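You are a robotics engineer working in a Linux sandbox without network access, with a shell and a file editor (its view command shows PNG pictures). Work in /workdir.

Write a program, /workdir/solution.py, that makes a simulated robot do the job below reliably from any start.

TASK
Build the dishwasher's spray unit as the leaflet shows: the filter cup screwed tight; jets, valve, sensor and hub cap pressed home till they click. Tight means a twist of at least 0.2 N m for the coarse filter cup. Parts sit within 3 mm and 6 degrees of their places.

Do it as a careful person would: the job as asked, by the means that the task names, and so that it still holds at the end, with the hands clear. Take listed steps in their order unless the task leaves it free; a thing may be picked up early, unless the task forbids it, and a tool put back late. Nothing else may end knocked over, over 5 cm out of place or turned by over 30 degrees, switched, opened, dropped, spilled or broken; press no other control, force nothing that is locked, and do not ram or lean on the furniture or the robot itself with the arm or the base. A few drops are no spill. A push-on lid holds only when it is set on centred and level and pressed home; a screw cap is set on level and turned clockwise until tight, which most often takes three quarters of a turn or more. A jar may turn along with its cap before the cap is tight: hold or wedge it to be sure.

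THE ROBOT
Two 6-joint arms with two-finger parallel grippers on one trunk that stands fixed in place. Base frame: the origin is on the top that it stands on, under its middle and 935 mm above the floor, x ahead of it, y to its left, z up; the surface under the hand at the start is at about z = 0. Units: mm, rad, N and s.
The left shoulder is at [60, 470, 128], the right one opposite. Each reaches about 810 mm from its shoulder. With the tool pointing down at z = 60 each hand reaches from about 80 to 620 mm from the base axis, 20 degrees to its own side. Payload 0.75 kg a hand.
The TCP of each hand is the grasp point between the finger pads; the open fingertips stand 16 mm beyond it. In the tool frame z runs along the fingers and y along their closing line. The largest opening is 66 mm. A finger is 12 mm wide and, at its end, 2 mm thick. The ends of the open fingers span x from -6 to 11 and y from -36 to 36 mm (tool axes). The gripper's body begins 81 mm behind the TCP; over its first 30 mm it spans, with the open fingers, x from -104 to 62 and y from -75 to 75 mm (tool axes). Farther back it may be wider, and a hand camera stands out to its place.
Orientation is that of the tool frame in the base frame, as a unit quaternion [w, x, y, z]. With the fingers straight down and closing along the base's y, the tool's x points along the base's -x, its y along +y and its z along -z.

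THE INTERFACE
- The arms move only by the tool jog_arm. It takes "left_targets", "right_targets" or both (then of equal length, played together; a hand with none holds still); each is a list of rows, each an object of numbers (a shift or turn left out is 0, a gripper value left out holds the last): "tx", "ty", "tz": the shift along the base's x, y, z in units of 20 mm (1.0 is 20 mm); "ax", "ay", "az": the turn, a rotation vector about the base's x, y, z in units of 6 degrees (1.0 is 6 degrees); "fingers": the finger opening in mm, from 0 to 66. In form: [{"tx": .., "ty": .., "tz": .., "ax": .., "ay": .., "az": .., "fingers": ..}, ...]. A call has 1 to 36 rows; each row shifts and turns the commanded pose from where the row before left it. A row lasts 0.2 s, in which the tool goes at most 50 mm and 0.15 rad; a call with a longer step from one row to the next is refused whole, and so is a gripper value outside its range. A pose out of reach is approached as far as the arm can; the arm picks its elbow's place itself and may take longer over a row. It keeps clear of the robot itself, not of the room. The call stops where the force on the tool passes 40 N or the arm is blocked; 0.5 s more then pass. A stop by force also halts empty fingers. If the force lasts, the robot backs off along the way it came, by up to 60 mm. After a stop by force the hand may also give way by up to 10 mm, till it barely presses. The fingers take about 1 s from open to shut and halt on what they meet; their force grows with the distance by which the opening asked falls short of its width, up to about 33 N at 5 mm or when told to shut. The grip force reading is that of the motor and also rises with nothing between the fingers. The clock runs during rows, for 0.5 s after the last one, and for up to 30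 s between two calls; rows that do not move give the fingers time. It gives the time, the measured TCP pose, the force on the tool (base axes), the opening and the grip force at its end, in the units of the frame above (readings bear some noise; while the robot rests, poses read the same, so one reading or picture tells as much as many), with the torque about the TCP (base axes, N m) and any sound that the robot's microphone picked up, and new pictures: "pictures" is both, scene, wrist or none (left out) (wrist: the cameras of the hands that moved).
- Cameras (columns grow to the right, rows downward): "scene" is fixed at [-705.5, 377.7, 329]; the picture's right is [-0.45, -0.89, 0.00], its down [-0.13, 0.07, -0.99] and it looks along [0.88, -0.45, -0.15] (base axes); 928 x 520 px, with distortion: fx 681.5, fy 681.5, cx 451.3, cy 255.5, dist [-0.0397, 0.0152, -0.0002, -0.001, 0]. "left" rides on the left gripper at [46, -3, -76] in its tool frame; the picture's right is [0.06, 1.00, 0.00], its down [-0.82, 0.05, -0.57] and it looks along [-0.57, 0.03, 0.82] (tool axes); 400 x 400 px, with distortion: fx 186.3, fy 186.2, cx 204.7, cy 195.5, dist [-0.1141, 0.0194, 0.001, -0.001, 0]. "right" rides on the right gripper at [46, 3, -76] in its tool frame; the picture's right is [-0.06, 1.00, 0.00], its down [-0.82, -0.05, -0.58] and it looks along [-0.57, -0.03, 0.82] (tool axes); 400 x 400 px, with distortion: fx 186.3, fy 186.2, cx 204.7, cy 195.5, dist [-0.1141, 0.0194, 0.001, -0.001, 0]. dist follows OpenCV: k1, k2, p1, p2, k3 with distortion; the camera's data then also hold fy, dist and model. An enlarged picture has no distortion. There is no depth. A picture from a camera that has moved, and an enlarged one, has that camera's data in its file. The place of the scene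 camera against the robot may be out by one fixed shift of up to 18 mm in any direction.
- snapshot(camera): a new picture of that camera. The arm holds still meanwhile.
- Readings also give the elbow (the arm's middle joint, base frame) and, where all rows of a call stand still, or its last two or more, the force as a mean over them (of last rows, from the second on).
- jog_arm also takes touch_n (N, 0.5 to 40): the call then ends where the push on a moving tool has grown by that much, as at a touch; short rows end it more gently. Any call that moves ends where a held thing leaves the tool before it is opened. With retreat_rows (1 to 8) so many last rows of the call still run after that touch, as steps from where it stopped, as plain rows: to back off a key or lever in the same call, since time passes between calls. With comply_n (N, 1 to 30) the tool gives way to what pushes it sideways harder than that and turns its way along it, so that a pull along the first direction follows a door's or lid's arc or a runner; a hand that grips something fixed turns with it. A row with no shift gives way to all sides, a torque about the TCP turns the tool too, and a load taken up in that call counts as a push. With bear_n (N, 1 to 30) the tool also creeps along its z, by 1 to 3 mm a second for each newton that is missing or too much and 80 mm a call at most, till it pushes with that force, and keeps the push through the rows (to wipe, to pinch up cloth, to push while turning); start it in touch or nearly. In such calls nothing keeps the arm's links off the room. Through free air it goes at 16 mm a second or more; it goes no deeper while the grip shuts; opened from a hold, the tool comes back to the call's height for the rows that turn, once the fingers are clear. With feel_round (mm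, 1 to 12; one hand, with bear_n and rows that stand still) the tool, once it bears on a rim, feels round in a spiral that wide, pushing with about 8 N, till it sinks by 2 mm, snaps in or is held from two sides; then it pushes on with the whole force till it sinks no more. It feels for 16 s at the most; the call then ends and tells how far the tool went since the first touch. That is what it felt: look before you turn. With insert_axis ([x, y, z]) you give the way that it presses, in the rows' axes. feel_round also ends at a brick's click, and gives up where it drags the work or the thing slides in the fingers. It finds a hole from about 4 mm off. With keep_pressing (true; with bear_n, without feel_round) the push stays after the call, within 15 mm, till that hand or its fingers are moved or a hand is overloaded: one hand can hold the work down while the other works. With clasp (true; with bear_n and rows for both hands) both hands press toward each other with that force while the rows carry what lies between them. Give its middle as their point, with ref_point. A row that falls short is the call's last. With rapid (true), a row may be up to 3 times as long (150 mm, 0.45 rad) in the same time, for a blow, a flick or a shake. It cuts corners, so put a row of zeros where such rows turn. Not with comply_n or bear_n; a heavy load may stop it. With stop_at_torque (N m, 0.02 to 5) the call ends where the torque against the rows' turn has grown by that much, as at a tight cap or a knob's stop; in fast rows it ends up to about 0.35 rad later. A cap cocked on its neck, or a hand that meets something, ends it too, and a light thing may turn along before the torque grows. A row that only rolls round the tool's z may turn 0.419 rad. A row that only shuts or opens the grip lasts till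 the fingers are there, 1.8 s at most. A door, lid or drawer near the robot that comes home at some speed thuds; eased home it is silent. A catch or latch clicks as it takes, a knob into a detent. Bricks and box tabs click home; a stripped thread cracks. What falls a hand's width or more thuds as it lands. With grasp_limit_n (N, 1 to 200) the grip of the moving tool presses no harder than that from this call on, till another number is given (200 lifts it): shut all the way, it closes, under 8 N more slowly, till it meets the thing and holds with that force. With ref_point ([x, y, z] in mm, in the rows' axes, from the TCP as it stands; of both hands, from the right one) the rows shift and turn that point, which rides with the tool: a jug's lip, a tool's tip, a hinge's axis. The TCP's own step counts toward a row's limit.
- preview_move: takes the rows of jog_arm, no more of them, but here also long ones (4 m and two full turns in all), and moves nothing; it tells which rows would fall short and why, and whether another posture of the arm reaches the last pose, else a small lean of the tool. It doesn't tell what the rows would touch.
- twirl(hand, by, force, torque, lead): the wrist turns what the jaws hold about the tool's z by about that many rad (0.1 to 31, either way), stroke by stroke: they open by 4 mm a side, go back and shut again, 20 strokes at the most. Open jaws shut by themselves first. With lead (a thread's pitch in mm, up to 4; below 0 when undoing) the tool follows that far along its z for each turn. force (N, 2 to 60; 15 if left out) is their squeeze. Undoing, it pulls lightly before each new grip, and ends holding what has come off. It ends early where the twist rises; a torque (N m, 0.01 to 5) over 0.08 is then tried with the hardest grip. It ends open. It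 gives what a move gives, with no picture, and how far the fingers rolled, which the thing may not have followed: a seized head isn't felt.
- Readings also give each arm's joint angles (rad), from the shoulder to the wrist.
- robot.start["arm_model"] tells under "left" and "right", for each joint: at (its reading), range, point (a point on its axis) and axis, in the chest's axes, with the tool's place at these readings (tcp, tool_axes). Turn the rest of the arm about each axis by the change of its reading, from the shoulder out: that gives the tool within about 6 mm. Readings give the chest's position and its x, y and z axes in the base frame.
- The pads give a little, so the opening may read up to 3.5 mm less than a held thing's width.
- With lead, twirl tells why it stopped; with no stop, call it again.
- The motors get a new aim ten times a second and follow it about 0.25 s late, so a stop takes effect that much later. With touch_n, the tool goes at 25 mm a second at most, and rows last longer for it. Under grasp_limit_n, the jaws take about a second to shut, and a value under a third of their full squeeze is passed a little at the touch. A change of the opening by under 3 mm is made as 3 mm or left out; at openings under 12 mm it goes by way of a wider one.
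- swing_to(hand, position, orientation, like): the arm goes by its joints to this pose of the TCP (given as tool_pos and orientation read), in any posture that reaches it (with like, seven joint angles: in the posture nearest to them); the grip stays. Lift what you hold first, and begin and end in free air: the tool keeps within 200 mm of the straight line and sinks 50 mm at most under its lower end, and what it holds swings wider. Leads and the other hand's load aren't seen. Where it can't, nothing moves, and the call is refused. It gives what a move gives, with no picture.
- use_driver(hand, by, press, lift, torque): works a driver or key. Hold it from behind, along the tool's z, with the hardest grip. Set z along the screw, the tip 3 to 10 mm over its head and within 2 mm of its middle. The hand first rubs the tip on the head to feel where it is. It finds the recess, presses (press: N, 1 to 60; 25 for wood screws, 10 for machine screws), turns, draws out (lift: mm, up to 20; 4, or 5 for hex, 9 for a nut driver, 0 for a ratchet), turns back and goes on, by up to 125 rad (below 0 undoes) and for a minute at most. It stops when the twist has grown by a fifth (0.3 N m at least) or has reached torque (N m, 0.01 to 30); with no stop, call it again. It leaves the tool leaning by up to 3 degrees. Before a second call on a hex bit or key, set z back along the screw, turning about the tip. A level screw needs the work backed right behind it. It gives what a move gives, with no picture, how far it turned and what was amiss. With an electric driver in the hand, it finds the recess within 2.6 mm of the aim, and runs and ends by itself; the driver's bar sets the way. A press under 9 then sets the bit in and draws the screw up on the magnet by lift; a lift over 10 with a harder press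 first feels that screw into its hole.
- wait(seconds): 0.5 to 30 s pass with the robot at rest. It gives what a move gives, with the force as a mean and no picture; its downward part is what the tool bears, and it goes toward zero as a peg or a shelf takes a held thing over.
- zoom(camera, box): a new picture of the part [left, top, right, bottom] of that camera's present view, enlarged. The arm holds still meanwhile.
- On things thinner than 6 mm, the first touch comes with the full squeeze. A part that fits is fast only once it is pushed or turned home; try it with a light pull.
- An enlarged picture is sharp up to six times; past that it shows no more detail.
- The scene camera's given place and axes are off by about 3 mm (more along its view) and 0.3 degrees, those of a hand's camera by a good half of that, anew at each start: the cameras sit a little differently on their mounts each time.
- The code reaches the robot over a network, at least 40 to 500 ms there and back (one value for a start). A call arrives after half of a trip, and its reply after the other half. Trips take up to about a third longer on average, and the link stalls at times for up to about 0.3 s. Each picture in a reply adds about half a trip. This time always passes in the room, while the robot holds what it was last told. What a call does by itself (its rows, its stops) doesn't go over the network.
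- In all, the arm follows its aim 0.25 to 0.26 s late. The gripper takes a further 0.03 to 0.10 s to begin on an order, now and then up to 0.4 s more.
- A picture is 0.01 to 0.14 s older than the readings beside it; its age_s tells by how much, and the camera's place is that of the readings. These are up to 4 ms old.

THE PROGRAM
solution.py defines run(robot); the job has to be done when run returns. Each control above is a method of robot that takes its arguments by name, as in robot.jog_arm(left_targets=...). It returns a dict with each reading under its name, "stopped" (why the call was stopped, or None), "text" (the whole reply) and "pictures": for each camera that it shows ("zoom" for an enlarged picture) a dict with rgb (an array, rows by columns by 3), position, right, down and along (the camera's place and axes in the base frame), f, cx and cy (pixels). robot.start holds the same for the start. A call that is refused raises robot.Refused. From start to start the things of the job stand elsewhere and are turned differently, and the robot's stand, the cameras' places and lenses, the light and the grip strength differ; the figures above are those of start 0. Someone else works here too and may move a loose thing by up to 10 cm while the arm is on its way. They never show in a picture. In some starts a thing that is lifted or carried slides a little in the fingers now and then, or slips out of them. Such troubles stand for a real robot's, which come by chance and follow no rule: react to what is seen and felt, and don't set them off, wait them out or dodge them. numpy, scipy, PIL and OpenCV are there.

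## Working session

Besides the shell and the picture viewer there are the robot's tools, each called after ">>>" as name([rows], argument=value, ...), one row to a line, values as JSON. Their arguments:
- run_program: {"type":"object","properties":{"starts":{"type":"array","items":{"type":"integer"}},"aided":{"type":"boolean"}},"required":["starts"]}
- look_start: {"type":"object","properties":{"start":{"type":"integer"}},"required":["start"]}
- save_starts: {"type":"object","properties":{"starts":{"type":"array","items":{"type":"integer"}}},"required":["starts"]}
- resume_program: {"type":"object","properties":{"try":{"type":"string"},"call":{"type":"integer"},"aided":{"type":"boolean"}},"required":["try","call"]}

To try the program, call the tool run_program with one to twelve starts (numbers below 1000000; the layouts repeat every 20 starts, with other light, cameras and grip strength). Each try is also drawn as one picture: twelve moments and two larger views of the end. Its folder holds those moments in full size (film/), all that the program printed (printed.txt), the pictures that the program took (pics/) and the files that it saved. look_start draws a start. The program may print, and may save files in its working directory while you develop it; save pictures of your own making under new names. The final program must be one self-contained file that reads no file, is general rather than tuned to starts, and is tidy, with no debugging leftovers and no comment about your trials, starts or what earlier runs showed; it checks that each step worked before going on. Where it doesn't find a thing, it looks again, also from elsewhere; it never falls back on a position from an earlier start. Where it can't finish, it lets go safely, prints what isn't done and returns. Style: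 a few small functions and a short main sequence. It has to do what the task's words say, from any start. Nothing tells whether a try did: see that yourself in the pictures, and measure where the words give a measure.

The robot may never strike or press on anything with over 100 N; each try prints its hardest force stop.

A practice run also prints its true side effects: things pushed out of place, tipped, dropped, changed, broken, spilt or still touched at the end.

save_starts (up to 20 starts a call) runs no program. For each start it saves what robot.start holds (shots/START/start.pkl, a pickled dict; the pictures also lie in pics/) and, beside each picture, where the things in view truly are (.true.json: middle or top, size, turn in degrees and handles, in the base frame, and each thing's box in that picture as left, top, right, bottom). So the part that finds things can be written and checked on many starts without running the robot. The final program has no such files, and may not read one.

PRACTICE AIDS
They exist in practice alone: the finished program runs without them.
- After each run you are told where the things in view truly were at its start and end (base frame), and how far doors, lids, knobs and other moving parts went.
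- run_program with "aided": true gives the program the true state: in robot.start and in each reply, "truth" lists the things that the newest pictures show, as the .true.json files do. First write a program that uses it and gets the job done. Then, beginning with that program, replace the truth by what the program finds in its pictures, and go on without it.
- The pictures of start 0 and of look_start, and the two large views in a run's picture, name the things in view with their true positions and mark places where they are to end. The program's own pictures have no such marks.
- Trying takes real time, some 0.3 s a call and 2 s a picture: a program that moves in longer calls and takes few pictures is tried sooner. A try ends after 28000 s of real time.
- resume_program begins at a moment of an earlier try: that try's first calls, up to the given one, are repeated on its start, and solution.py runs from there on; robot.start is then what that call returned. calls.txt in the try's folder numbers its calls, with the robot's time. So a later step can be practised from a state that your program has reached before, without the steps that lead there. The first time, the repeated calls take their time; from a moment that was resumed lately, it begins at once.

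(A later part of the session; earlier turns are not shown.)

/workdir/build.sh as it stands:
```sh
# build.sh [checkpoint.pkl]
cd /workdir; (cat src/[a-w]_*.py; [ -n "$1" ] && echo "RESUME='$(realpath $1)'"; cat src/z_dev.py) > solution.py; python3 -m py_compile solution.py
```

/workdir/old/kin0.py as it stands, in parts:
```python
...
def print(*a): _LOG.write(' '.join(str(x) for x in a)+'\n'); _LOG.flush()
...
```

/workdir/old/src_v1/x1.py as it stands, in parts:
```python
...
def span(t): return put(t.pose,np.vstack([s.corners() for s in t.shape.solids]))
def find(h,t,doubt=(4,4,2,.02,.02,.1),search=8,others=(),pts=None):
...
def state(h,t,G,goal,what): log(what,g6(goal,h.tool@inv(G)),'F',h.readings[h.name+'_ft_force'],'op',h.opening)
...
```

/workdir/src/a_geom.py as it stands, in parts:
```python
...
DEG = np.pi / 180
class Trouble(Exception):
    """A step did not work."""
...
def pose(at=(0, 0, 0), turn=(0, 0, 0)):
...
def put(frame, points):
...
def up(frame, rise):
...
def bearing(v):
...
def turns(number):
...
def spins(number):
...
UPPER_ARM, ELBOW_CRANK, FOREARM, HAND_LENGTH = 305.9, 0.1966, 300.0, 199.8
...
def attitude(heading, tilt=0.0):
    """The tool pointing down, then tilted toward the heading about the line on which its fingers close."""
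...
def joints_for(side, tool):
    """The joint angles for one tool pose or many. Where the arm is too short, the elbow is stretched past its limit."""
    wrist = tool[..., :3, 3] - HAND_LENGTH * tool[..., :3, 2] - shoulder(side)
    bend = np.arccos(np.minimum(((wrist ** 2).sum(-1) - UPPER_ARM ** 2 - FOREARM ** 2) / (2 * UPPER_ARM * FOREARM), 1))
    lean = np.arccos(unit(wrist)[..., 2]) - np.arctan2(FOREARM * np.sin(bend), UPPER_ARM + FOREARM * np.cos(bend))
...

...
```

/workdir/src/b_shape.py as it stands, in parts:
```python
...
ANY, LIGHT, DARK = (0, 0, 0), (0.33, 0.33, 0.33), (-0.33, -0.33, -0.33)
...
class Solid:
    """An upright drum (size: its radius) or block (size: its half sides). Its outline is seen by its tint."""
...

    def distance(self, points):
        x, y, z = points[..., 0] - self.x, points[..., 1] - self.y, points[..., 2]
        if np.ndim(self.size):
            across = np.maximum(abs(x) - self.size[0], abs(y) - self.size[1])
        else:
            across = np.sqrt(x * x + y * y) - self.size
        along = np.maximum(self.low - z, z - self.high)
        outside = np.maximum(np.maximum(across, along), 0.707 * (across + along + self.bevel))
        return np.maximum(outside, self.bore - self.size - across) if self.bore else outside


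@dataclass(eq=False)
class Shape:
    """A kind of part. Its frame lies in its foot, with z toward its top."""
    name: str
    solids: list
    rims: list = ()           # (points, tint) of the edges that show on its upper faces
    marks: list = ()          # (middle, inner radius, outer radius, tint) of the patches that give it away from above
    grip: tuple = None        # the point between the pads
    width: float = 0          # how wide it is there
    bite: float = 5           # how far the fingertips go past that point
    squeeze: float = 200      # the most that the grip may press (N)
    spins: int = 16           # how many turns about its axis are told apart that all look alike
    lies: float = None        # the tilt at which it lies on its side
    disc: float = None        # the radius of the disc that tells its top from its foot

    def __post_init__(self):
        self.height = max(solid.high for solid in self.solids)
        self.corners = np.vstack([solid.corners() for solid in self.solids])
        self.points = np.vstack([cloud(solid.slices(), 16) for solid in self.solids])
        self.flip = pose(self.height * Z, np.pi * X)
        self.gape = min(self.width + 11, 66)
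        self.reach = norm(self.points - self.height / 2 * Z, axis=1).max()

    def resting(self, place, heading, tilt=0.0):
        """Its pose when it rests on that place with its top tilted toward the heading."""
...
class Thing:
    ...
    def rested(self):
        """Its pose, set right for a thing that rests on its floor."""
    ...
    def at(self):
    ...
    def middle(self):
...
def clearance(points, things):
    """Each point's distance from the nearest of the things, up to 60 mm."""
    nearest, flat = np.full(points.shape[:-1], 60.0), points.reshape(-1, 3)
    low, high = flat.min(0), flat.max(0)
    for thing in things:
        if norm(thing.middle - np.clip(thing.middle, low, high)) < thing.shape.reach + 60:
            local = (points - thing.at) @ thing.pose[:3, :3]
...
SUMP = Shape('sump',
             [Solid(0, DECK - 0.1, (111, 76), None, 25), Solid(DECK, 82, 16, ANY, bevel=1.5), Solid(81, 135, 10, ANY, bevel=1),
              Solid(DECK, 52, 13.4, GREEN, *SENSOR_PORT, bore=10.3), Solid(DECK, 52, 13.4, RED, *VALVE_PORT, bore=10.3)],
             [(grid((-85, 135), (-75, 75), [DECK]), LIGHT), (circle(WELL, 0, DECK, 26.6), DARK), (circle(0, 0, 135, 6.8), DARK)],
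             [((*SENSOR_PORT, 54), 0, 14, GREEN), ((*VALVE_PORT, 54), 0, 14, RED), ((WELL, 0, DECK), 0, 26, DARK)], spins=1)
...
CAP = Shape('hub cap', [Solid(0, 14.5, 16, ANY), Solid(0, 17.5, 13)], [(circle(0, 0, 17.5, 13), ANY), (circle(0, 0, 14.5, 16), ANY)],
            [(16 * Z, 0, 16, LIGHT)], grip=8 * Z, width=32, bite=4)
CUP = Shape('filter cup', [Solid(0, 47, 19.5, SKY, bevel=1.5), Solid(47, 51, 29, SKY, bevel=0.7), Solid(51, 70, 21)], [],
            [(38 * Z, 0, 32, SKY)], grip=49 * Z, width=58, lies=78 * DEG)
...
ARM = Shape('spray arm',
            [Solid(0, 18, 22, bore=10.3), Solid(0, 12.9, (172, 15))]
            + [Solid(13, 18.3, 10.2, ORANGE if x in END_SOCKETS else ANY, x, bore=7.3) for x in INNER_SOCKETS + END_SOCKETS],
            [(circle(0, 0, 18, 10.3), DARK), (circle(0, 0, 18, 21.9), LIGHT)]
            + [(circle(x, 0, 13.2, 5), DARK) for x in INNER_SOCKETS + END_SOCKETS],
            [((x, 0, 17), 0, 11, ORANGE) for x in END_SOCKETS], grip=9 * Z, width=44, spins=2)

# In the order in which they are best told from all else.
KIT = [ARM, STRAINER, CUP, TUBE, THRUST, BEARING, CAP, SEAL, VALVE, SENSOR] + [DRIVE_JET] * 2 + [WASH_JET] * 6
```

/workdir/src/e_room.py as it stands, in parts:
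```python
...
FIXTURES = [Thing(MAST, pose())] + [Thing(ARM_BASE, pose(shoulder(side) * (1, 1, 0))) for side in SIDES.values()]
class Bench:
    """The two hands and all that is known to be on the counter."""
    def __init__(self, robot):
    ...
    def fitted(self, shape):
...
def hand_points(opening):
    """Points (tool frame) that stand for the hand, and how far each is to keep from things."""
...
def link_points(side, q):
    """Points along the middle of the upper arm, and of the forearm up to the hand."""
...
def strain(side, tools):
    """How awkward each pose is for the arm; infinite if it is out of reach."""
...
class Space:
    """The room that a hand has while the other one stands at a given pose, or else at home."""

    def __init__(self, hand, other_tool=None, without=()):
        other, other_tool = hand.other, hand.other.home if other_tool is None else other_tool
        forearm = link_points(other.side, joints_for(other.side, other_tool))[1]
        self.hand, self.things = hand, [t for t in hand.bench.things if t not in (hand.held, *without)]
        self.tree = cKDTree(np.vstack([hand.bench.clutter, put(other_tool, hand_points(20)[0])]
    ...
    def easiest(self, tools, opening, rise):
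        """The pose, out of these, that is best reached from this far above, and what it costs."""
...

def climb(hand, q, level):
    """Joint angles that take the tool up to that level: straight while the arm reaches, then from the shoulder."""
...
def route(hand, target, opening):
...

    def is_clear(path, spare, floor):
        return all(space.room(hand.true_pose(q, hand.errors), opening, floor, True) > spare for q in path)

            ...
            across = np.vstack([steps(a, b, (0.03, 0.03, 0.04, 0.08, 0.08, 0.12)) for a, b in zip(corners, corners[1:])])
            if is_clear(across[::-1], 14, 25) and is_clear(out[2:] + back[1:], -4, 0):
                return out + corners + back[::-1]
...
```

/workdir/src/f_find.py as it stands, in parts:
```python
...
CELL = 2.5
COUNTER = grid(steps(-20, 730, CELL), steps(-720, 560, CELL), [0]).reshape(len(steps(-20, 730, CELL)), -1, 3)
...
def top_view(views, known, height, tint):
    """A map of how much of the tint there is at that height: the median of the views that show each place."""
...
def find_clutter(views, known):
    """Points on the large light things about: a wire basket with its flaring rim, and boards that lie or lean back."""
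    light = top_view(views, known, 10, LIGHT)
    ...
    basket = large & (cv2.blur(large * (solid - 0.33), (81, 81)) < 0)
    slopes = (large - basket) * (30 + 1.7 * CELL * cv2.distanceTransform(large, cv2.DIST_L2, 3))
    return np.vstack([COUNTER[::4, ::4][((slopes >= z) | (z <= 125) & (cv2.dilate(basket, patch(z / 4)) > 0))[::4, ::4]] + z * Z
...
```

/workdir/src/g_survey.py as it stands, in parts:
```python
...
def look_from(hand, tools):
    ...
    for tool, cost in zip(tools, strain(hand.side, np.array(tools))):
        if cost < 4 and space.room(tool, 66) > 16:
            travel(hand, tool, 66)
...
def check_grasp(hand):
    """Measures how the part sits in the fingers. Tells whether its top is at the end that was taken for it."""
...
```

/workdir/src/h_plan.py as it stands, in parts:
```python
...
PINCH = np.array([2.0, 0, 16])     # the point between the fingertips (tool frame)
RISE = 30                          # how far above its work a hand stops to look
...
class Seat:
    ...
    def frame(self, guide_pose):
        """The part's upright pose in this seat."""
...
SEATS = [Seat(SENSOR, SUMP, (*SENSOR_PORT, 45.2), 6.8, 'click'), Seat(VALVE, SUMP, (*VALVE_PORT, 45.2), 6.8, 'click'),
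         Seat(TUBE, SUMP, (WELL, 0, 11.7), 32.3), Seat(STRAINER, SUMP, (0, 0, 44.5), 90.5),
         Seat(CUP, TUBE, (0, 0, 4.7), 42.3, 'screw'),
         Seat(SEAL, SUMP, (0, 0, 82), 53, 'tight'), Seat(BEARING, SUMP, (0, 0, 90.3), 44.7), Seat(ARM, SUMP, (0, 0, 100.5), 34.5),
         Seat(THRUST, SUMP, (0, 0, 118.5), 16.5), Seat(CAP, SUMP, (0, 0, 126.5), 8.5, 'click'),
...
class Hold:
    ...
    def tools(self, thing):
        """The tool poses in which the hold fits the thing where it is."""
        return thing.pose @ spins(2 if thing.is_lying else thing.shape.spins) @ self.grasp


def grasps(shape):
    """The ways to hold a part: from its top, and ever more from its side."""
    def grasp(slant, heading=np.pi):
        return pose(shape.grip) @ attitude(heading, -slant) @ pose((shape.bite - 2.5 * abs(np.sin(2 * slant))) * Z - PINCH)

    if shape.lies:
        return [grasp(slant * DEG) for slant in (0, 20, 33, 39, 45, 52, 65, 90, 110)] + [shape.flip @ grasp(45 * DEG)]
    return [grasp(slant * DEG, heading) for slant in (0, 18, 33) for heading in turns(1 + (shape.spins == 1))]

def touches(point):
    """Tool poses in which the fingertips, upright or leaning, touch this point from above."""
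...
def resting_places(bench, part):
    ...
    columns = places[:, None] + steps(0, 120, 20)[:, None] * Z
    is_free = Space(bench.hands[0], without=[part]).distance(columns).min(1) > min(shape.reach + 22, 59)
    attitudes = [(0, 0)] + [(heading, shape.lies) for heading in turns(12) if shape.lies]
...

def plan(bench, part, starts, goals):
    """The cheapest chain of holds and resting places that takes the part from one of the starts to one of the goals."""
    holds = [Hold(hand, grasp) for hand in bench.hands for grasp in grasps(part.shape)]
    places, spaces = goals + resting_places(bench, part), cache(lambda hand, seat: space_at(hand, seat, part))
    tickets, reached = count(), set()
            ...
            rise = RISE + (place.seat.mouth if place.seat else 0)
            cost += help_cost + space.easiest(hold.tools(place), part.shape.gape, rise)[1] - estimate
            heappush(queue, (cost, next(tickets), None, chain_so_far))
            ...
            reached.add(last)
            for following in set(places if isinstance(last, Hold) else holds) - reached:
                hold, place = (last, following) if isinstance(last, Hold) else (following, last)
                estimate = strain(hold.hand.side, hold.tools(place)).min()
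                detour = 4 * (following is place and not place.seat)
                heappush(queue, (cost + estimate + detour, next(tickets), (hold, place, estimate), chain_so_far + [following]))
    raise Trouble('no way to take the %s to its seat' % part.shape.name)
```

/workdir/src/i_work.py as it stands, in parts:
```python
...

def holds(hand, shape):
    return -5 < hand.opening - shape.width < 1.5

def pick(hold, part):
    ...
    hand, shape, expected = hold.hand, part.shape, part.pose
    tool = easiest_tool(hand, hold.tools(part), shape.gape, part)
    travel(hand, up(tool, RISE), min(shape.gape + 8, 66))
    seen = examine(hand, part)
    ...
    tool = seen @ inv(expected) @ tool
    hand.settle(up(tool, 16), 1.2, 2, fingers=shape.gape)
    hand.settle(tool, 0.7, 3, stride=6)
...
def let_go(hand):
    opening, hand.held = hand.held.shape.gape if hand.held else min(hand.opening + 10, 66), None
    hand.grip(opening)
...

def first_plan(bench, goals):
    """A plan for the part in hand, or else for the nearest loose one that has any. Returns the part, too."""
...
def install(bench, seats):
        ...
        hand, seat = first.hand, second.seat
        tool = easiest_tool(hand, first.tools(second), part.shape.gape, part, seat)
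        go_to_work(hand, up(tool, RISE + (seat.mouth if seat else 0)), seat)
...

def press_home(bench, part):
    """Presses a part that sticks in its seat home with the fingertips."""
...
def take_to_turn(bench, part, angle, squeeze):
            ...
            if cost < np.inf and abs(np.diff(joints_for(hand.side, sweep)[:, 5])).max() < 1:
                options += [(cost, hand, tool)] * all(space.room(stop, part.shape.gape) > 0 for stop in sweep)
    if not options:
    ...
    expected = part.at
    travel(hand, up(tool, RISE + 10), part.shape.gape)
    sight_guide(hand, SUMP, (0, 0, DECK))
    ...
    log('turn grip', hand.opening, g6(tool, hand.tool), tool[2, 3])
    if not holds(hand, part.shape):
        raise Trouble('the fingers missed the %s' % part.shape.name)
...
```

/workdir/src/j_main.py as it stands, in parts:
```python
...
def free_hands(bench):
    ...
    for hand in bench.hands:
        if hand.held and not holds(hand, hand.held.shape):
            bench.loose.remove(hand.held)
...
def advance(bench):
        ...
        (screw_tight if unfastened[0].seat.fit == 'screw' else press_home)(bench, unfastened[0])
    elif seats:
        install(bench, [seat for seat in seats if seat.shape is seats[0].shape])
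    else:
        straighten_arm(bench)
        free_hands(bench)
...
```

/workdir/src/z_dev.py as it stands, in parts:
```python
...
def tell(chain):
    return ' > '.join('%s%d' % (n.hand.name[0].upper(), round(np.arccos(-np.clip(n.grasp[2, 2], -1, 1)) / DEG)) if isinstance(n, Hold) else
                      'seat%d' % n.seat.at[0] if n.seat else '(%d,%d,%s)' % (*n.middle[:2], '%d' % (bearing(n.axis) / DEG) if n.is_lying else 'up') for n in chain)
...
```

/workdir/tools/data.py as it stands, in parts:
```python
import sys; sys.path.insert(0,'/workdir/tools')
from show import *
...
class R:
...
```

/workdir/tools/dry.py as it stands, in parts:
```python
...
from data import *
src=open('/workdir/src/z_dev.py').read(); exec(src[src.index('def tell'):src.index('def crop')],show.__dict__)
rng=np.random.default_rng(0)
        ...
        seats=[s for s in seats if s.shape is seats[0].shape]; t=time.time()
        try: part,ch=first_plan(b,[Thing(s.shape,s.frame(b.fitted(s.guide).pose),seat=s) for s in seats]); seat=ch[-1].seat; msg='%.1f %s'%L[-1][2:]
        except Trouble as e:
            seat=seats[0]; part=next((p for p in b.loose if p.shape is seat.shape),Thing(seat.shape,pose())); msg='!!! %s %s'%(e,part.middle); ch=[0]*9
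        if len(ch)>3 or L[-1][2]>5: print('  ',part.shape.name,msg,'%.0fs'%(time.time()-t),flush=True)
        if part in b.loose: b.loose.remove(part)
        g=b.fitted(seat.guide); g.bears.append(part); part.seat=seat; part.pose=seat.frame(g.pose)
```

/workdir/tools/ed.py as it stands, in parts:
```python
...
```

```bash
cd /workdir && python3 - <<'EOF'
import sys; sys.path.insert(0,'/workdir/tools')
from ed import *
sub('a_geom.py',("np.arccos(np.minimum(((wrist ** 2).sum(-1) - UPPER_ARM ** 2 - FOREARM ** 2) / (2 * UPPER_ARM * FOREARM), 1))","np.arccos(np.clip(((wrist ** 2).sum(-1) - UPPER_ARM ** 2 - FOREARM ** 2) / (2 * UPPER_ARM * FOREARM), -1, 1))"))
EOF
cat > tools/dry2.py <<'EOF'
import sys; sys.path.insert(0,'/workdir/tools')
import show
L=[]; show.log=lambda *a: L.append(a)
from data import *
d=RUNS[0]; S,cal,start=pickle.load(open(d+'/state.pkl','rb')); b=Bench(R(start)); P,b.clutter=pickle.load(open(d+'/parts.pkl','rb'))
for n in range(20):
    s=[t for t in json.load(open(f'/workdir/shots/{n}/pics/000_scene.true.json'))['things'] if 'sump' in t['name']][0]; S=pose((*s['centre'][:2],0),s['yaw']*DEG*Z)@pose((-25,3.5,0))
    A=Thing(ARM,S@pose(100.5*Z)); b.sump=Thing(SUMP,S,0,[A,Thing(CAP,S@pose(126.5*Z)),Thing(CUP,S@pose((82,0,12)))]); o=[]
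    for seat in sorted(SEATS[10:],key=lambda s:s.at[0]):
        w=''
        for h in b.hands:
            g=Thing(seat.shape,seat.frame(A.pose),seat=seat); sp,c=space_at(h,seat,None)
            cs=[sp.easiest(Hold(h,G).tools(g),seat.shape.gape,35)[1] for G in grasps(seat.shape)[:6]]
            w+='p' if c==np.inf and min(cs)<np.inf else '-' if min(cs)==np.inf else '%d'%min(9,c+min(cs))
        o.append(w)
    print('%2d'%n,S[:2,3].round(),'%4d'%s['yaw'],' '.join(o),flush=True)
EOF
timeout 550 python3 tools/dry2.py
```

```text
 0 [302. -90.]  -90 2p 2p 3p 3p -2 -2 -2 -2
 1 [277. -57.] -178 43 33 33 33 34 34 34 34
 2 [273. -97.] -135 35 35 34 34 53 43 53 53
 3 [ 306. -125.]  127 -2 -2 -2 -2 3p 3p 3p 2p
 4 [277. -88.]  -89 2p 2p 3p 3p -2 -2 -2 -2
 5 [ 266. -114.]  -17 3p 3p 3p 3p 43 43 43 53
 6 [ 226. -106.]   43 53 43 43 43 34 34 34 34
 7 [294. -87.]  -89 2p 2p 3p 3p -2 -2 -2 -2
 8 [257. -56.] -104 25 25 25 34 -2 -2 -2 -2
 9 [ 286. -128.] -170 44 44 44 44 44 44 44 44
10 [ 222. -132.]    3 34 34 34 34 33 43 43 43
11 [289. -62.]  -89 2p 2p 2p 3p -2 -2 -2 -2
12 [265. -99.] -100 2p 2p 3p 3p -2 -2 -2 -2
13 [305. -93.]  -97 2p 3p 3p 3p -2 -2 -2 -2
14 [ 233. -127.]   93 -2 -2 -2 -2 3p 3p 2p 2p
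15 [ 248. -117.] -167 44 34 34 33 44 44 44 44
16 [258. -75.] -101 26 25 35 35 -2 -2 -2 -2
17 [266. -96.]  -75 2p 2p 3p 3p -2 -2 -2 -2
18 [ 252. -131.]   94 -2 -2 -2 -2 3p 3p 3p 2p
19 [304. -90.]  -90 2p 2p 3p 3p -2 -2 -2 -2
```

```bash
cd /workdir && cat > tools/t8.py <<'EOF'
import sys; sys.path.insert(0,'/workdir/tools')
from data import *
d=RUNS[0]; b,S,V,Zm,tr=load(d); ims=[]
for z in (10,60,100,110,120,130):
    im=cv2.cvtColor(np.clip(top_view(V,[],z,LIGHT),0,255).astype(np.uint8),cv2.COLOR_GRAY2BGR)
    for x in range(400,750,50): im[int((x+20)/2.5),::8]=(0,0,255)
    ims.append(cv2.resize(im[160:,50:490][::-1,::-1].copy(),None,fx=1.8,fy=1.8))
cv2.imwrite('/workdir/tmp/a.png',mont(ims,2))
EOF
timeout 300 python3 tools/t8.py
```

```text
(no output)
```

View /workdir/tmp/a.png

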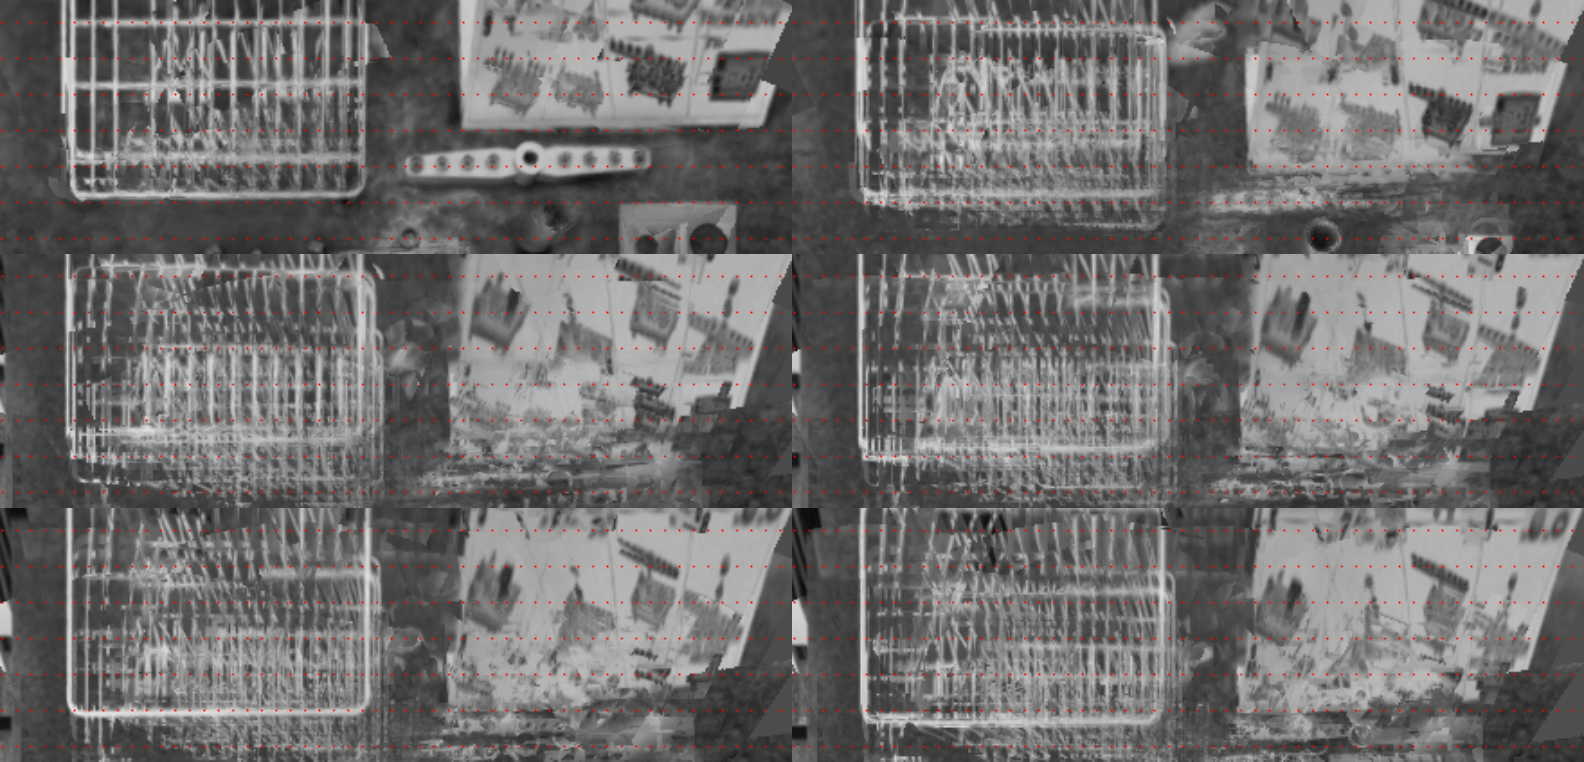

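```bash
cd /workdir && python3 - <<'EOF'
import sys; sys.path.insert(0,'/workdir/tools')
from ed import *
between('f_find.py',"    slopes = (large - basket)",None,"""    heights = np.where(basket, 125, np.maximum(30 * large, 1.6 * CELL * cv2.distanceTransform(large, cv2.DIST_L2, 3)))
    return np.vstack([COUNTER[::4, ::4][heights[::4, ::4] >= z] + z * Z for z in range(25, 270, 16)])
""")
sub('f_find.py',("a wire basket with its flaring rim, and","a wire basket, and"))
between('e_room.py',"    def distance(self","def climb",'''    def distance(self, points):
        return np.minimum(clearance(points, self.things), self.tree.query(points, distance_upper_bound=66)[0] - 6)

    def room(self, tool, opening, spare=0, laden=False):
        """How many times over the arm has the room that it needs at this pose, besides so many mm to spare."""
        hand, (points, margins) = self.hand, hand_points(round(opening))
        points = put(tool, points)
        if np.any(points[:, 2] < spare + margins):
            return 0.0
        upper_arm, forearm = link_points(hand.side, joints_for(hand.side, tool))
        if cKDTree(np.vstack([upper_arm, forearm[:-5]])).query(points)[0].min() < 45:
            return 0.0
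        if laden and hand.held:
            load = put(tool @ inv(hand.grasp), hand.held.shape.points)
            if min(self.distance(load).min(), load[:, 2].min()) < spare - 5:
                return 0.0
        return min(((self.distance(points) - spare) / margins).min(), (self.distance(forearm).min() - spare - 32) / 10)

    def easiest(self, tools, opening, rise):
        """The pose, out of these, that is best reached from this far above, and what it costs."""
        strains = np.maximum(strain(self.hand.side, tools), strain(self.hand.side, pose(rise * Z) @ tools))
        best, least = None, np.inf
        for i in np.argsort(strains):
            if strains[i] + 0.2 >= least:
                break
            room = self.room(tools[i], opening)
            room = min(room, self.room(up(tools[i], rise), opening), self.room(up(tools[i], 75), opening)) if room > 1 else room
            cost = strains[i] + 1.5 * max(0, 2.5 - room) ** 2
            if room > 1 and cost < least:
                best, least = tools[i], cost
        return best, least


''')
sub('e_room.py',("def is_clear(path, spare, floor):","def is_clear(path, spare):"),("opening, floor, True) > spare for","opening, spare, True) > 1 for"),
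 ("is_clear(across[::-1], 14, 25) and is_clear(out[2:] + back[1:], -4, 0)","is_clear(across[::-1], 18) and is_clear(out[2:] + back[1:], -4)"))
sub('g_survey.py',("space.room(tool, 66) > 16","space.room(tool, 66, 20) > 1"))
sub('b_shape.py',("        self.gape = min(self.width + 11, 66)\n",""),("    def resting(self, place",'''    def span(self, grasp):
        """How wide it is between the fingers of a tool with this pose in its frame."""
        return self.height if abs(grasp[2, 1]) > 0.5 else self.width

    def gape(self, grasp, play=11):
        return min(self.span(grasp) + play, 66)

    def resting(self, place'''))
sub('h_plan.py',("spins(2 if thing.is_lying else thing.shape.spins)","spins(thing.shape.spins)"),("part.shape.gape, rise","part.shape.gape(hold.grasp), rise"),("detour = 4 *","detour = 7 *"))
between('h_plan.py',"    if shape.lies:\n        return [grasp","def touches",'''    slants = (0, 20, 33, 39, 45, 52, 65, 90, 110, -90) if shape.lies else (0, 18, 33)
    by_the_foot, end_to_end = shape.flip @ grasp(45 * DEG), pose(shape.height / 2 * Z, np.pi / 2 * X) @ pose(2.5 * Z - PINCH)
    return ([grasp(slant * DEG, heading) for slant in slants for heading in turns(1 + (shape.spins == 1))]
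            + [by_the_foot, end_to_end] * bool(shape.disc))


''')
sub('h_plan.py',("def grasp(slant, heading=np.pi)","def grasp(slant, heading=0.0)"))
sub('i_work.py',("def holds(hand, shape):\n    return -5 < hand.opening - shape.width < 1.5","def holds(hand, width):\n    return -5 < hand.opening - width < 1.5"),
("hold.tools(part), shape.gape, part)","hold.tools(part), shape.gape(hold.grasp), part)"),("min(shape.gape + 8, 66)","shape.gape(hold.grasp, 20)"),("fingers=shape.gape)","fingers=shape.gape(hold.grasp))"),
("holds(hand, shape):\n        raise","holds(hand, shape.span(hold.grasp)):\n        raise"),("hand.held.shape.gape if","hand.held.shape.gape(hand.grasp) if"),
("first.tools(second), part.shape.gape,","first.tools(second), part.shape.gape(first.grasp),"),("space.room(stop, part.shape.gape) > 0","space.room(stop, part.shape.gape(grasp)) > 1"),
("RISE + 10), part.shape.gape)","RISE + 10), part.shape.gape(grasp))"),("holds(hand, part.shape)","holds(hand, part.shape.width)"))
sub('j_main.py',("holds(hand, hand.held.shape)","holds(hand, hand.held.shape.span(hand.grasp))"))
sub('z_dev.py',("'%s%d' % (n.hand.name[0].upper(),","'%s%d' % (n.hand.name[0].upper() + 'e' * int(abs(n.grasp[2, 1]) > .5),"))
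EOF
sed -i 's/L\[-1\]\[2\]>5/L[-1][2]>6.5/' tools/dry.py
(timeout 560 python3 tools/dry.py 1 2 3 4 8 > tmp/o1 2>&1 & timeout 560 python3 tools/dry.py 9 10 11 14 17 > tmp/o2 2>&1; wait; cat tmp/o1 tmp/o2 | grep -v "jet [0-9]*\.[0-9] " ; cat tmp/o1 tmp/o2 | grep -c "jet.*>.*>.*>")
```

```text
_start1 [279. -56.] -178
   spray arm !!! no way to take the spray arm to its seat [ 503.58 -229.31    9.15] 0s
_start2 [271. -95.] -135
   sensor 10.1 (428,-135,136) > Re90 > (425,-270,119) > R45 > seat-64 4s
   hub cap !!! the hub cap is not to be found [0.   0.   8.75] 0s
_start3 [ 306. -123.] 127
_start4 [277. -87.] -88
   sensor 10.9 (351,74,-2) > L90 > (110,90,-30) > R45 > seat-64 6s
_start8 [260. -54.] -104
   filter cup !!! the filter cup is not to be found [ 0.  0. 35.] 0s
   wash jet !!! no way to take the wash jet to its seat [382.42  12.05   7.  ] 0s
   drive jet !!! no way to take the drive jet to its seat [394.42  64.51   7.  ] 0s
_start9 [ 285. -128.] -170
   sensor 10.1 (306,32,116) > L90 > (290,45,180) > R45 > seat-64 6s
   wash jet !!! no way to take the wash jet to its seat [433.63 -38.31   9.5 ] 0s
   wash jet !!! no way to take the wash jet to its seat [ 408.16 -115.89    9.5 ] 0s
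   drive jet !!! no way to take the drive jet to its seat [374.09   0.18   7.  ] 0s
start10 [ 219. -132.] 3
   sensor 10.4 (332,103,47) > L90 > (290,180,-150) > R39 > seat-64 5s
start11 [292. -58.] -89
   wash jet !!! no way to take the wash jet to its seat [399.58 201.25   7.  ] 0s
   drive jet !!! no way to take the drive jet to its seat [270.02  61.52   7.  ] 0s
start14 [ 233. -129.] 92
start17 [269. -95.] -75
44
```

```bash
cd /workdir && python3 - <<'EOF'
p='tools/dry.py'; s=open(p).read()
s=s.replace("ch=[0]*9\n","""ch=[0]*9
            f=lambda c:'-' if c==np.inf else '%d'%min(9,c)
            for g in [part]+[Thing(s.shape,s.frame(b.fitted(s.guide).pose),seat=s) for s in seats]:
                msg+='\\n        %s '%(g.seat and g.seat.at[0],)
                for h in b.hands:
                    sp,c=space_at(h,g.seat,part); msg+=' [%s]'%f(c)+''.join(f(sp.easiest(Hold(h,G).tools(g),part.shape.gape(G),30+(g.seat.mouth if g.seat else 0))[1]) for G in grasps(part.shape))
""")
open(p,'w').write(s)
EOF
(timeout 560 python3 tools/dry.py 1 8 > tmp/o1 2>&1 & timeout 560 python3 tools/dry.py 9 11 > tmp/o2 2>&1; wait; cat tmp/o1 tmp/o2 | grep -v "jet [0-9]*\.[0-9] ")
```

```text
_start1 [279. -56.] -178
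   spray arm !!! no way to take the spray arm to its seat [ 503.58 -229.31    9.15]
        None  [0]--- [0]---
        0  [0]-31 [0]000 0s
_start8 [260. -54.] -104
   filter cup !!! the filter cup is not to be found [ 0.  0. 35.]
        None  [0]---------- [0]----------
        0  [0]-5-4------ [0]000011---- 0s
   wash jet !!! no way to take the wash jet to its seat [382.42  12.05   7.  ]
        None  [0]------------ [0]------------
        -50  [0]001111------ [2]001112------ 0s
   drive jet !!! no way to take the drive jet to its seat [394.42  64.51   7.  ]
        None  [0]------------ [0]------------
        155  [1]------------ [0]000011------ 0s
_start9 [ 285. -128.] -170
   sensor 10.1 (306,32,116) > L90 > (290,45,180) > R45 > seat-64 6s
   wash jet !!! no way to take the wash jet to its seat [433.63 -38.31   9.5 ]
        None  [0]------------ [0]------------
        50  [0]--1112------ [1]000111------
        85  [0]--1112------ [1]000011------ 1s
   wash jet !!! no way to take the wash jet to its seat [ 408.16 -115.89    9.5 ]
        None  [0]------------ [0]------------
        85  [0]--1235------ [1]000011------ 1s
   drive jet !!! no way to take the drive jet to its seat [374.09   0.18   7.  ]
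        None  [0]------------ [0]------------
        -155  [0]---2-------- [1]001111------ 0s
start11 [292. -58.] -89
   sensor 10.8 (353,223,59) > L110 > (200,135,-150) > R52 > seat-64 4s
   wash jet !!! no way to take the wash jet to its seat [399.58 201.25   7.  ]
        None  [0]------------ [0]------------
        -50  [0]000111------ [-]000111------
        -85  [0]000111------ [-]100111------ 0s
   wash jet !!! no way to take the wash jet to its seat [465.69 -43.79   7.  ]
        None  [0]------------ [0]------------
        -85  [0]000111------ [-]100111------ 0s
   drive jet !!! no way to take the drive jet to its seat [270.02  61.52   7.  ]
        None  [0]------------ [0]------------
        155  [1]------------ [0]000011------ 0s
```

```bash
cd /workdir && cat > tools/t8.py <<'EOF'
import sys; sys.path.insert(0,'/workdir/tools')
from data import *
for n,xy,hi in (('1',(503,-229),1),('11',(399,201),0),('11',(465,-43),1),('9',(433,-38),1)):
    d=[r for r in RUNS if r.endswith('start'+n)][0]
    S,cal,start=pickle.load(open(d+'/state.pkl','rb')); b=Bench(R(start)); b.sump=Thing(SUMP,S); P,b.clutter=pickle.load(open(d+'/parts.pkl','rb'))
    p=min([Thing(SH[n],Thing(SH[n],p).rested()) for n,p in P],key=lambda t:norm(t.middle[:2]-xy)); h=b.hands[hi]; sp=Space(h); print(n,p.middle,bearing(p.axis)/DEG,p.is_lying)
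    out=[]
    for gi,G in enumerate(grasps(p.shape)):
        Ts=Hold(h,G).tools(p); pts,m=hand_points(round(p.shape.gape(G)))
        for k,(T,s) in enumerate(zip(Ts,strain(h.side,Ts))):
            W=put(T,pts)
            if s<np.inf and (W[:,2]>m).all():
                r=[sp.distance(W+z*Z)/m for z in (0,30,75)]; j,i=np.unravel_index(np.argmin(r),(3,len(m))); out.append((np.min(r),gi,k,round(s,1),j,pts[i].round(),(W[i]+(0,30,75)[j]*Z).round(),sp.tree.data[sp.tree.query(W[i]+(0,30,75)[j]*Z)[1]].round(),sp.room(T,25)))
    for o in sorted(out,key=lambda o:-o[0])[:3]: print('   %.2f'%o[0],*o[1:])
EOF
timeout 300 python3 tools/t8.py
```

```text
1 [ 503.58 -229.31    9.15] 0.0 False
   0.53 0 1 0.3 0 [  5. -48. -25.] [ 552. -231.   45.] [ 560. -230.   45.] 1.2049155131153935
   0.42 1 1 0.4 0 [ -1. -52. -32.] [ 554. -211.   50.] [ 560. -210.   45.] 1.0065055383767845
   0.42 0 0 0.4 0 [-18.  48. -25.] [ 553. -248.   45.] [ 560. -250.   45.] 1.154052012368444
11 [399.58 201.25   7.  ] 47.59567929574823 True
   2.41 10 8 1.5 1 [-19. -75. -74.] [421. 114. 114.] [440. 120. 125.] 2.8
   0.70 11 3 0.9 1 [-19.  75. -74.] [440. 266. 126.] [450. 270. 125.] 0.818575430325583
   -0.30 8 8 0.5 1 [ 19.  75. -74.] [448. 143. 124.] [450. 140. 125.] -0.286040850179244
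11 [465.69 -43.79   7.  ] 134.31835472188163 True
   1.73 11 3 0.5 0 [ -70.   22. -108.] [465. -14. 146.] [470. -10. 125.] 1.7276584409911069
   -0.41 11 4 1.1 0 [ -96.   22. -102.] [520.  40. 123.] [520.  40. 125.] -0.4099810512060472
   -0.42 8 8 1.2 0 [ 22.  75. -86.] [528.   0. 106.] [530.   0. 105.] -0.42484150530317816
9 [433.63 -38.31   9.5 ] 0.0 False
   4.16 3 13 1.2 0 [-19. -75. -74.] [ 392. -133.   68.] [460. -10. 105.] 2.8
   3.50 4 13 1.4 0 [-19. -75. -74.] [ 394. -138.   60.] [460. -10. 105.] 2.8
   3.21 2 13 1.0 0 [ 62.  10. -83.] [444. -36. 126.] [460. -10. 125.] 2.8
```

```bash
cd /workdir && python3 - <<'EOF'
import sys; sys.path.insert(0,'/workdir/tools')
from ed import *
sub('e_room.py',("    def __init__(self, hand, other_tool=None, without=()):","    def __init__(self, hand, other_tool=None, without=(), besides=()):"),
("[t for t in hand.bench.things if t not in","[t for t in (*hand.bench.things, *besides) if t not in"))
sub('h_plan.py',("def plan(bench",'''def stays_in_reach(bench, part, place):
    """Whether the part, if left in this place, can still be taken with ease once the spray arm is on."""
    top_works = Thing(TOP_WORKS, bench.sump.pose)
    for hand in bench.hands:
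        space = Space(hand, without=[part], besides=[top_works])
        if any(space.easiest(Hold(hand, grasp).tools(place), part.shape.gape(grasp), RISE)[1] < 2.5 for grasp in grasps(part.shape)):
            return True
    return False


def plan(bench'''),("following is place and not place.seat","following is place and place not in goals"))
sub('b_shape.py',("\n# In the order in which they are best","TOP_WORKS = Shape('room for the spray arm', [Solid(95, 138, (178, 28)), Solid(95, 147, 25)])\n\n# In the order in which they are best"))
between('i_work.py','def first_plan','def press_home','''def first_plan(bench, parts, goals):
    """A plan for the part in hand, or else for the nearest of these that has any. Returns the part, too."""
    for hand in bench.hands:
        if hand.held:
            return hand.held, plan(bench, hand.held, [Hold(hand, hand.grasp)], goals)
    trouble = Trouble('the %s is not to be found' % goals[0].shape.name)
    for part in sorted(parts, key=lambda part: (not any(part.discs), norm(part.at - bench.sump.at))):
        is_unsure = part.shape.disc and part.is_lying and not any(part.discs)
        try:
            steps_ahead = plan(bench, part, [part] + [Thing(part.shape, part.pose @ part.shape.flip)] * bool(is_unsure), goals)
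        except Trouble as reason:
            trouble = reason
            continue
        part.pose = steps_ahead[0].pose
        return part, steps_ahead
    raise trouble


def bring(bench, parts, goals):
    """Takes one of the parts to one of the goals, setting it down and taking it anew wherever that is needed."""
    for _ in range(20):
        part, (first, second, *_) = first_plan(bench, parts, goals)
        parts = [part]
        if isinstance(second, Hold):
            pick(second, part)
            continue
        hand, seat = first.hand, second.seat
        tool = easiest_tool(hand, first.tools(second), part.shape.gape(first.grasp), part, seat)
        go_to_work(hand, up(tool, RISE + (seat.mouth if seat else 0)), seat)
        if check_grasp(hand):
            insert(hand, seat) if seat else set_down(hand, tool @ inv(first.grasp))
            if second in goals:
                return
    raise Trouble('the %s does not get to its place' % part.shape.name)


def install(bench, seats):
    bring(bench, [part for part in bench.loose if part.shape is seats[0].shape],
          [Thing(seat.shape, seat.frame(bench.fitted(seat.guide).pose), seat=seat) for seat in seats])


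def clear_away(bench):
    """Moves those loose parts into the open that the spray arm would shut in."""
    for part in [part for part in bench.loose if part.shape is not ARM and not stays_in_reach(bench, part, part)]:
        clutter = cKDTree(bench.clutter)
        bring(bench, [part], [place for place in resting_places(bench, part)
                              if norm(place.at - bench.sump.at) > 260 and clutter.query(place.at)[0] > 150])


''')
sub('j_main.py',("    elif seats:\n","    elif seats:\n        if seats[0].shape is ARM:\n            clear_away(bench)\n"))
p='/workdir/tools/dry.py'; s=open(p).read()
s=s.replace("first_plan(b,[Thing","first_plan(b,[p for p in b.loose if p.shape is seats[0].shape],[Thing")
s=s.replace("        try: part,ch=","""        if seats[0].shape is ARM:
            for part in [part for part in b.loose if part.shape is not ARM and not stays_in_reach(b, part, part)]:
                clutter = cKDTree(b.clutter)
                try: _,ch=first_plan(b,[part],[place for place in resting_places(b, part) if norm(place.at - b.sump.at) > 260 and clutter.query(place.at)[0] > 150]); part.pose=ch[-1].pose; print('   away',L[-1])
                except Trouble as e: print('   away !!!',e,part.middle)
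        try: part,ch=""")
open(p,'w').write(s)
EOF
(timeout 590 bash -c "python3 tools/find.py 1 2 3 4 8 >/dev/null; python3 tools/dry.py 1 8 3" > tmp/o1 2>&1 & timeout 590 bash -c "python3 tools/find.py 9 10 11 14 17 >/dev/null; python3 tools/dry.py 9 11 10" > tmp/o2 2>&1; wait; cat tmp/o1 tmp/o2 | grep -v "jet [0-9]*\.[0-9] "); bash build.sh
```

```text
_start1 [279. -56.] -178
   away ('plan', 'wash jet', 0.7153179500926411, '(68,32,104) > Re90 > (380,-315,119)')
_start3 [ 306. -123.] 127
   sensor 10.1 (301,143,38) > Le90 > (110,135,-30) > R52 > seat-64 4s
   away ('plan', 'wash jet', 0.8591336874362232, '(397,64,-84) > Le90 > (110,90,0)')
_start8 [260. -54.] -104
   away ('plan', 'drive jet', 1.382442462623185, '(394,64,-116) > Le90 > (290,225,29)')
   away ('plan', 'wash jet', 4.115362610331256, '(66,-38,-74) > R45 > (155,-360,up)')
   away ('plan', 'wash jet', 0.6010300713478751, '(363,148,26) > L90 > (110,180,90)')
   away !!! no way to take the wash jet to its seat [382.42  12.05   7.  ]
   wash jet !!! no way to take the wash jet to its seat [382.42  12.05   7.  ]
        None  [0]------------ [0]------------
        -50  [0]001111------ [2]001112------ 0s
_start9 [ 285. -128.] -170
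   sensor 10.1 (306,32,116) > L90 > (290,45,180) > R45 > seat-64 6s
   away !!! no way to take the drive jet to its seat [374.09   0.18   7.  ]
   away ('plan', 'wash jet', 1.0901176967481836, '(433,-38,up) > R20 > (155,-360,up)')
   away ('plan', 'wash jet', 0.5662843360605708, '(408,-115,up) > R0 > (110,90,up)')
start10 [ 219. -132.] 3
   sensor 10.2 (332,103,47) > Le90 > (290,90,-59) > R45 > seat-64 5s
   away ('plan', 'wash jet', 0.6310484124912609, '(427,-68,up) > R0 > (380,-360,up)')
start11 [292. -58.] -89
   away ('plan', 'drive jet', 0.706151198234547, '(270,61,70) > L90 > (110,135,-90)')
```

>>> run_program(starts=[2])

```text
start 2: the program ran to its end; ended at 8 s after 8 calls; force stops 0; side effects: none; picture: runs/021_start2/film.png
truly, at the start (base frame, mm): dishwasher sump middle [253.0, -112.0, 67.0], turned -135.0 degrees; fine filter tube middle [257.0, -306.0, 23.0], turned -59.0 degrees; flat strainer middle [394.0, -422.0, 10.0], turned -91.0 degrees; hub seal middle [366.0, 104.0, 4.0], turned -3.0 degrees; bearing ring middle [243.0, -488.0, 5.0], turned -92.0 degrees; bare spray arm middle [499.0, -223.0, 9.0], turned -89.0 degrees; drain check valve middle [228.0, 69.0, 12.0], turned -97.0 degrees; water sensor middle [431.0, -135.0, 10.0], turned -44.0 degrees; coarse filter cup middle [287.0, -403.0, 35.0], turned -90.0 degrees; wash jet middle [256.0, 174.0, 7.0], turned -62.0 degrees; wash jet middle [352.0, 323.0, 7.0], turned -7.0 degrees; wash jet middle [122.0, 295.0, 7.0], turned -153.0 degrees; drive jet middle [356.0, 154.0, 7.0], turned 81.0 degrees; wash jet middle [274.0, 360.0, 7.0], turned 5.0 degrees; wash jet middle [275.0, 103.0, 7.0], turned 48.0 degrees; wash jet middle [312.0, 238.0, 7.0],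 turned -93.0 degrees
truly, at the end (base frame, mm): dishwasher sump middle [253.0, -112.0, 67.0], turned -135.0 degrees; fine filter tube middle [257.0, -306.0, 23.0], turned -59.0 degrees; flat strainer middle [394.0, -422.0, 10.0], turned -91.0 degrees; hub seal middle [366.0, 104.0, 4.0], turned -3.0 degrees; bearing ring middle [243.0, -488.0, 5.0], turned -92.0 degrees; bare spray arm middle [499.0, -223.0, 9.0], turned -89.0 degrees; drain check valve middle [228.0, 69.0, 12.0], turned -97.0 degrees; water sensor middle [431.0, -135.0, 10.0], turned -44.0 degrees; coarse filter cup middle [287.0, -403.0, 35.0], turned -90.0 degrees; wash jet middle [256.0, 174.0, 7.0], turned -62.0 degrees; wash jet middle [352.0, 323.0, 7.0], turned -7.0 degrees; wash jet middle [122.0, 295.0, 7.0], turned -153.0 degrees; drive jet middle [356.0, 154.0, 7.0], turned 81.0 degrees; wash jet middle [274.0, 360.0, 7.0], turned 5.0 degrees; wash jet middle [275.0, 103.0, 7.0], turned 48.0 degrees; wash jet middle [312.0, 238.0, 7.0], turned -93.0 degrees
Not done: sensor, valve, filter tube, strainer, filter cup, hub seal, bearing ring, spray arm, thrust ring, hub cap, wash jet, wash jet, wash jet, wash jet, wash jet, wash jet, drive jet, drive jet
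```

```bash
cd /workdir && ./lg
```

```text
/workdir/runs/021_start2
 4 4.1 TROUBLE no clear way for the left hand
 6 5.9 TROUBLE no clear way for the left hand
 8 7.7 TROUBLE no clear way for the left hand
 8 7.7 END real 4 cpu 1
```

```bash
cd /workdir && python3 - <<'EOF'
import sys; sys.path.insert(0,'/workdir/tools')
from ed import *
sub('b_shape.py',("up to 60 mm","up to 70 mm"),("[:-1], 60.0)","[:-1], 70.0)"),("reach + 60","reach + 70"))
sub('e_room.py',("distance_upper_bound=66","distance_upper_bound=76"))
sub('h_plan.py',("min(shape.reach + 22, 59)","shape.width / 2 + 30"))
sub('i_work.py',("        clutter = cKDTree(bench.clutter)\n","        clutter = cKDTree(np.vstack([bench.clutter] + [fixture.points for fixture in FIXTURES]))\n"))
EOF
bash build.sh; timeout 200 python3 tools/fake.py 2 | cut -c1-100; cut -c1-200 tmp/log.txt | head
sed -i "s/^for n,xy,hi in .*/for n,xy,hi in (('8',(382,12),0),('8',(382,12),1),('9',(374,0),0),('9',(374,0),1)):/" tools/t8.py; timeout 200 python3 tools/t8.py
```

```text
Not done: sensor, valve, filter tube, strainer, filter cup, hub seal, bearing ring, spray arm, thrus
  70  125.6 sightings ['l87']
  70  125.6 TROUBLE the sump is not seen well enough
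 127  231.1 sightings ['r84']
 127  231.1 TROUBLE the sump is not seen well enough
 179  321.3 sightings ['r84']
 179  321.3 TROUBLE the sump is not seen well enough
 179  321.3 END real 19 cpu 20
8 [382.42  12.05   7.  ] 145.94200291973493 True
   -0.29 7 8 0.3 0 [ 17. -33. -25.] [348.  -5.  43.] [460.  40.  41.] -0.28726708074534735
   -0.41 11 4 0.5 0 [-106.  -22. -102.] [461.  90. 123.] [460.  90. 121.] -0.41014358248426613
   -0.48 11 5 0.7 1 [-109.    7. -108.] [460. 139. 106.] [460. 140. 105.] -0.47687226521536297
8 [382.42  12.05   7.  ] 145.94200291973493 True
   -0.29 7 8 0.7 0 [ 17. -33. -25.] [348.  -5.  43.] [460.  40.  41.] -0.28726708074534735
   -0.41 11 4 0.6 0 [-106.  -22. -102.] [461.  90. 123.] [460.  90. 121.] -0.41014358248426613
   -0.42 8 8 0.9 0 [ -8.  75. -98.] [461.  50. 107.] [460.  50. 105.] -0.41955158972123446
9 [374.09   0.18   7.  ] 5.561090601065333 True
   1.41 7 8 0.6 0 [-21.  36. -32.] [358. -38.  50.] [460.  10.  57.] 1.405482140639209
   1.29 11 2 1.9 0 [-24.  75. -98.] [443.  68. 104.] [460.  70. 105.] 1.2877812257769268
   0.88 11 3 0.6 0 [-24.  75. -98.] [447.  26. 120.] [460.  30. 121.] 0.8779919186964772
9 [374.09   0.18   7.  ] 5.561090601065333 True
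   1.41 7 8 0.7 0 [-21.  36. -32.] [358. -38.  50.] [460.  10.  57.] 1.405482140639209
   0.75 11 4 0.7 0 [  8.  75. -98.] [448.  13. 119.] [460.  10. 121.] 0.7495962745171751
   -0.10 8 8 0.7 0 [-14.  36. -32.] [351. -39.  43.] [460.  10.  41.] -0.10306681848567277
```

```bash
cd /workdir && python3 - <<'EOF'
import sys; sys.path.insert(0,'/workdir/tools')
from ed import *
between('h_plan.py',"def grasps(shape)","def touches",'''def grasp_at(point, slant, bite, heading=0.0):
    return pose(point) @ attitude(heading, -slant * DEG) @ pose(bite * Z - PINCH)


def grasps(shape):
    """The firm ways to hold a part: from its top, and ever more from its side."""
    firm = [grasp_at(shape.grip, slant, shape.bite - 2.5 * abs(np.sin(2 * slant * DEG)), heading)
            for slant in ((0, 20, 33, 39, 45, 52, 65, 90, 110, -90) if shape.lies else (0, 18, 33))
            for heading in turns(1 + (shape.spins == 1))]
    return firm + [shape.flip @ grasp_at(shape.grip, 45, 2.8)] * bool(shape.disc)


def cramped_grasps(shape):
    """More ways to get a peg out of a tight place: with the very fingertips, across it or from end to end."""
    middle = shape.height / 2 * Z
    level = [grasp_at(middle, side * slant, 2.5) for slant in range(50, 131, 10) for side in (1, -1)]
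    level.append(pose(middle, np.pi / 2 * X) @ pose(2.5 * Z - PINCH))
    return [pose(turn=roll * DEG * Z) @ grasp for grasp in level for roll in (0, 7.5, -7.5) if shape.disc]


''')
sub('h_plan.py',("    places, spaces =","    makeshifts = [Hold(hand, grasp) for hand in bench.hands for grasp in cramped_grasps(part.shape)]\n    places, spaces ="),
("set(places if isinstance(last, Hold) else holds) - reached","set(places if isinstance(last, Hold) else holds + makeshifts * (last in starts)) - reached"),
("detour = 7 * (following is place and place not in goals)","detour = 7 * (place not in goals) if following is place else 12 * (hold not in holds)"),
("to its seat' % part","to its place' % part"))
EOF
bash build.sh;(timeout 590 bash -c "python3 tools/dry.py 8" > tmp/o1 2>&1 & timeout 590 bash -c "python3 tools/dry.py 9" > tmp/o2 2>&1; wait; cat tmp/o1 tmp/o2 | grep -v "jet [0-9]*\.[0-9] ")
```

```text
_start8 [260. -54.] -104
   away ('plan', 'drive jet', 2.4892462166471825, '(394,64,-116) > R65 > (110,180,-90)')
   away ('plan', 'wash jet', 4.115362610331256, '(66,-38,-74) > R45 > (155,-360,up)')
   away ('plan', 'wash jet', 0.8444575769871032, '(393,245,39) > L110 > (245,225,119)')
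   away ('plan', 'wash jet', 0.6045038526673896, '(363,148,26) > L90 > (110,315,119)')
   away !!! no way to take the wash jet to its place [382.42  12.05   7.  ]
   wash jet !!! no way to take the wash jet to its place [382.42  12.05   7.  ]
        None  [0]----------- [0]-----------
        -85  [0]000111----- [2]-01134----- 1s
_start9 [ 285. -128.] -170
   sensor 10.1 (306,32,116) > L90 > (290,45,180) > R45 > seat-64 6s
   away ('plan', 'drive jet', 12.75511816688702, '(374,0,-174) > L90 > (290,135,-59)')
   away ('plan', 'wash jet', 1.0901176967481836, '(433,-38,up) > R20 > (155,-360,up)')
   away ('plan', 'wash jet', 0.5662843360605708, '(408,-115,up) > R0 > (110,90,up)')
```

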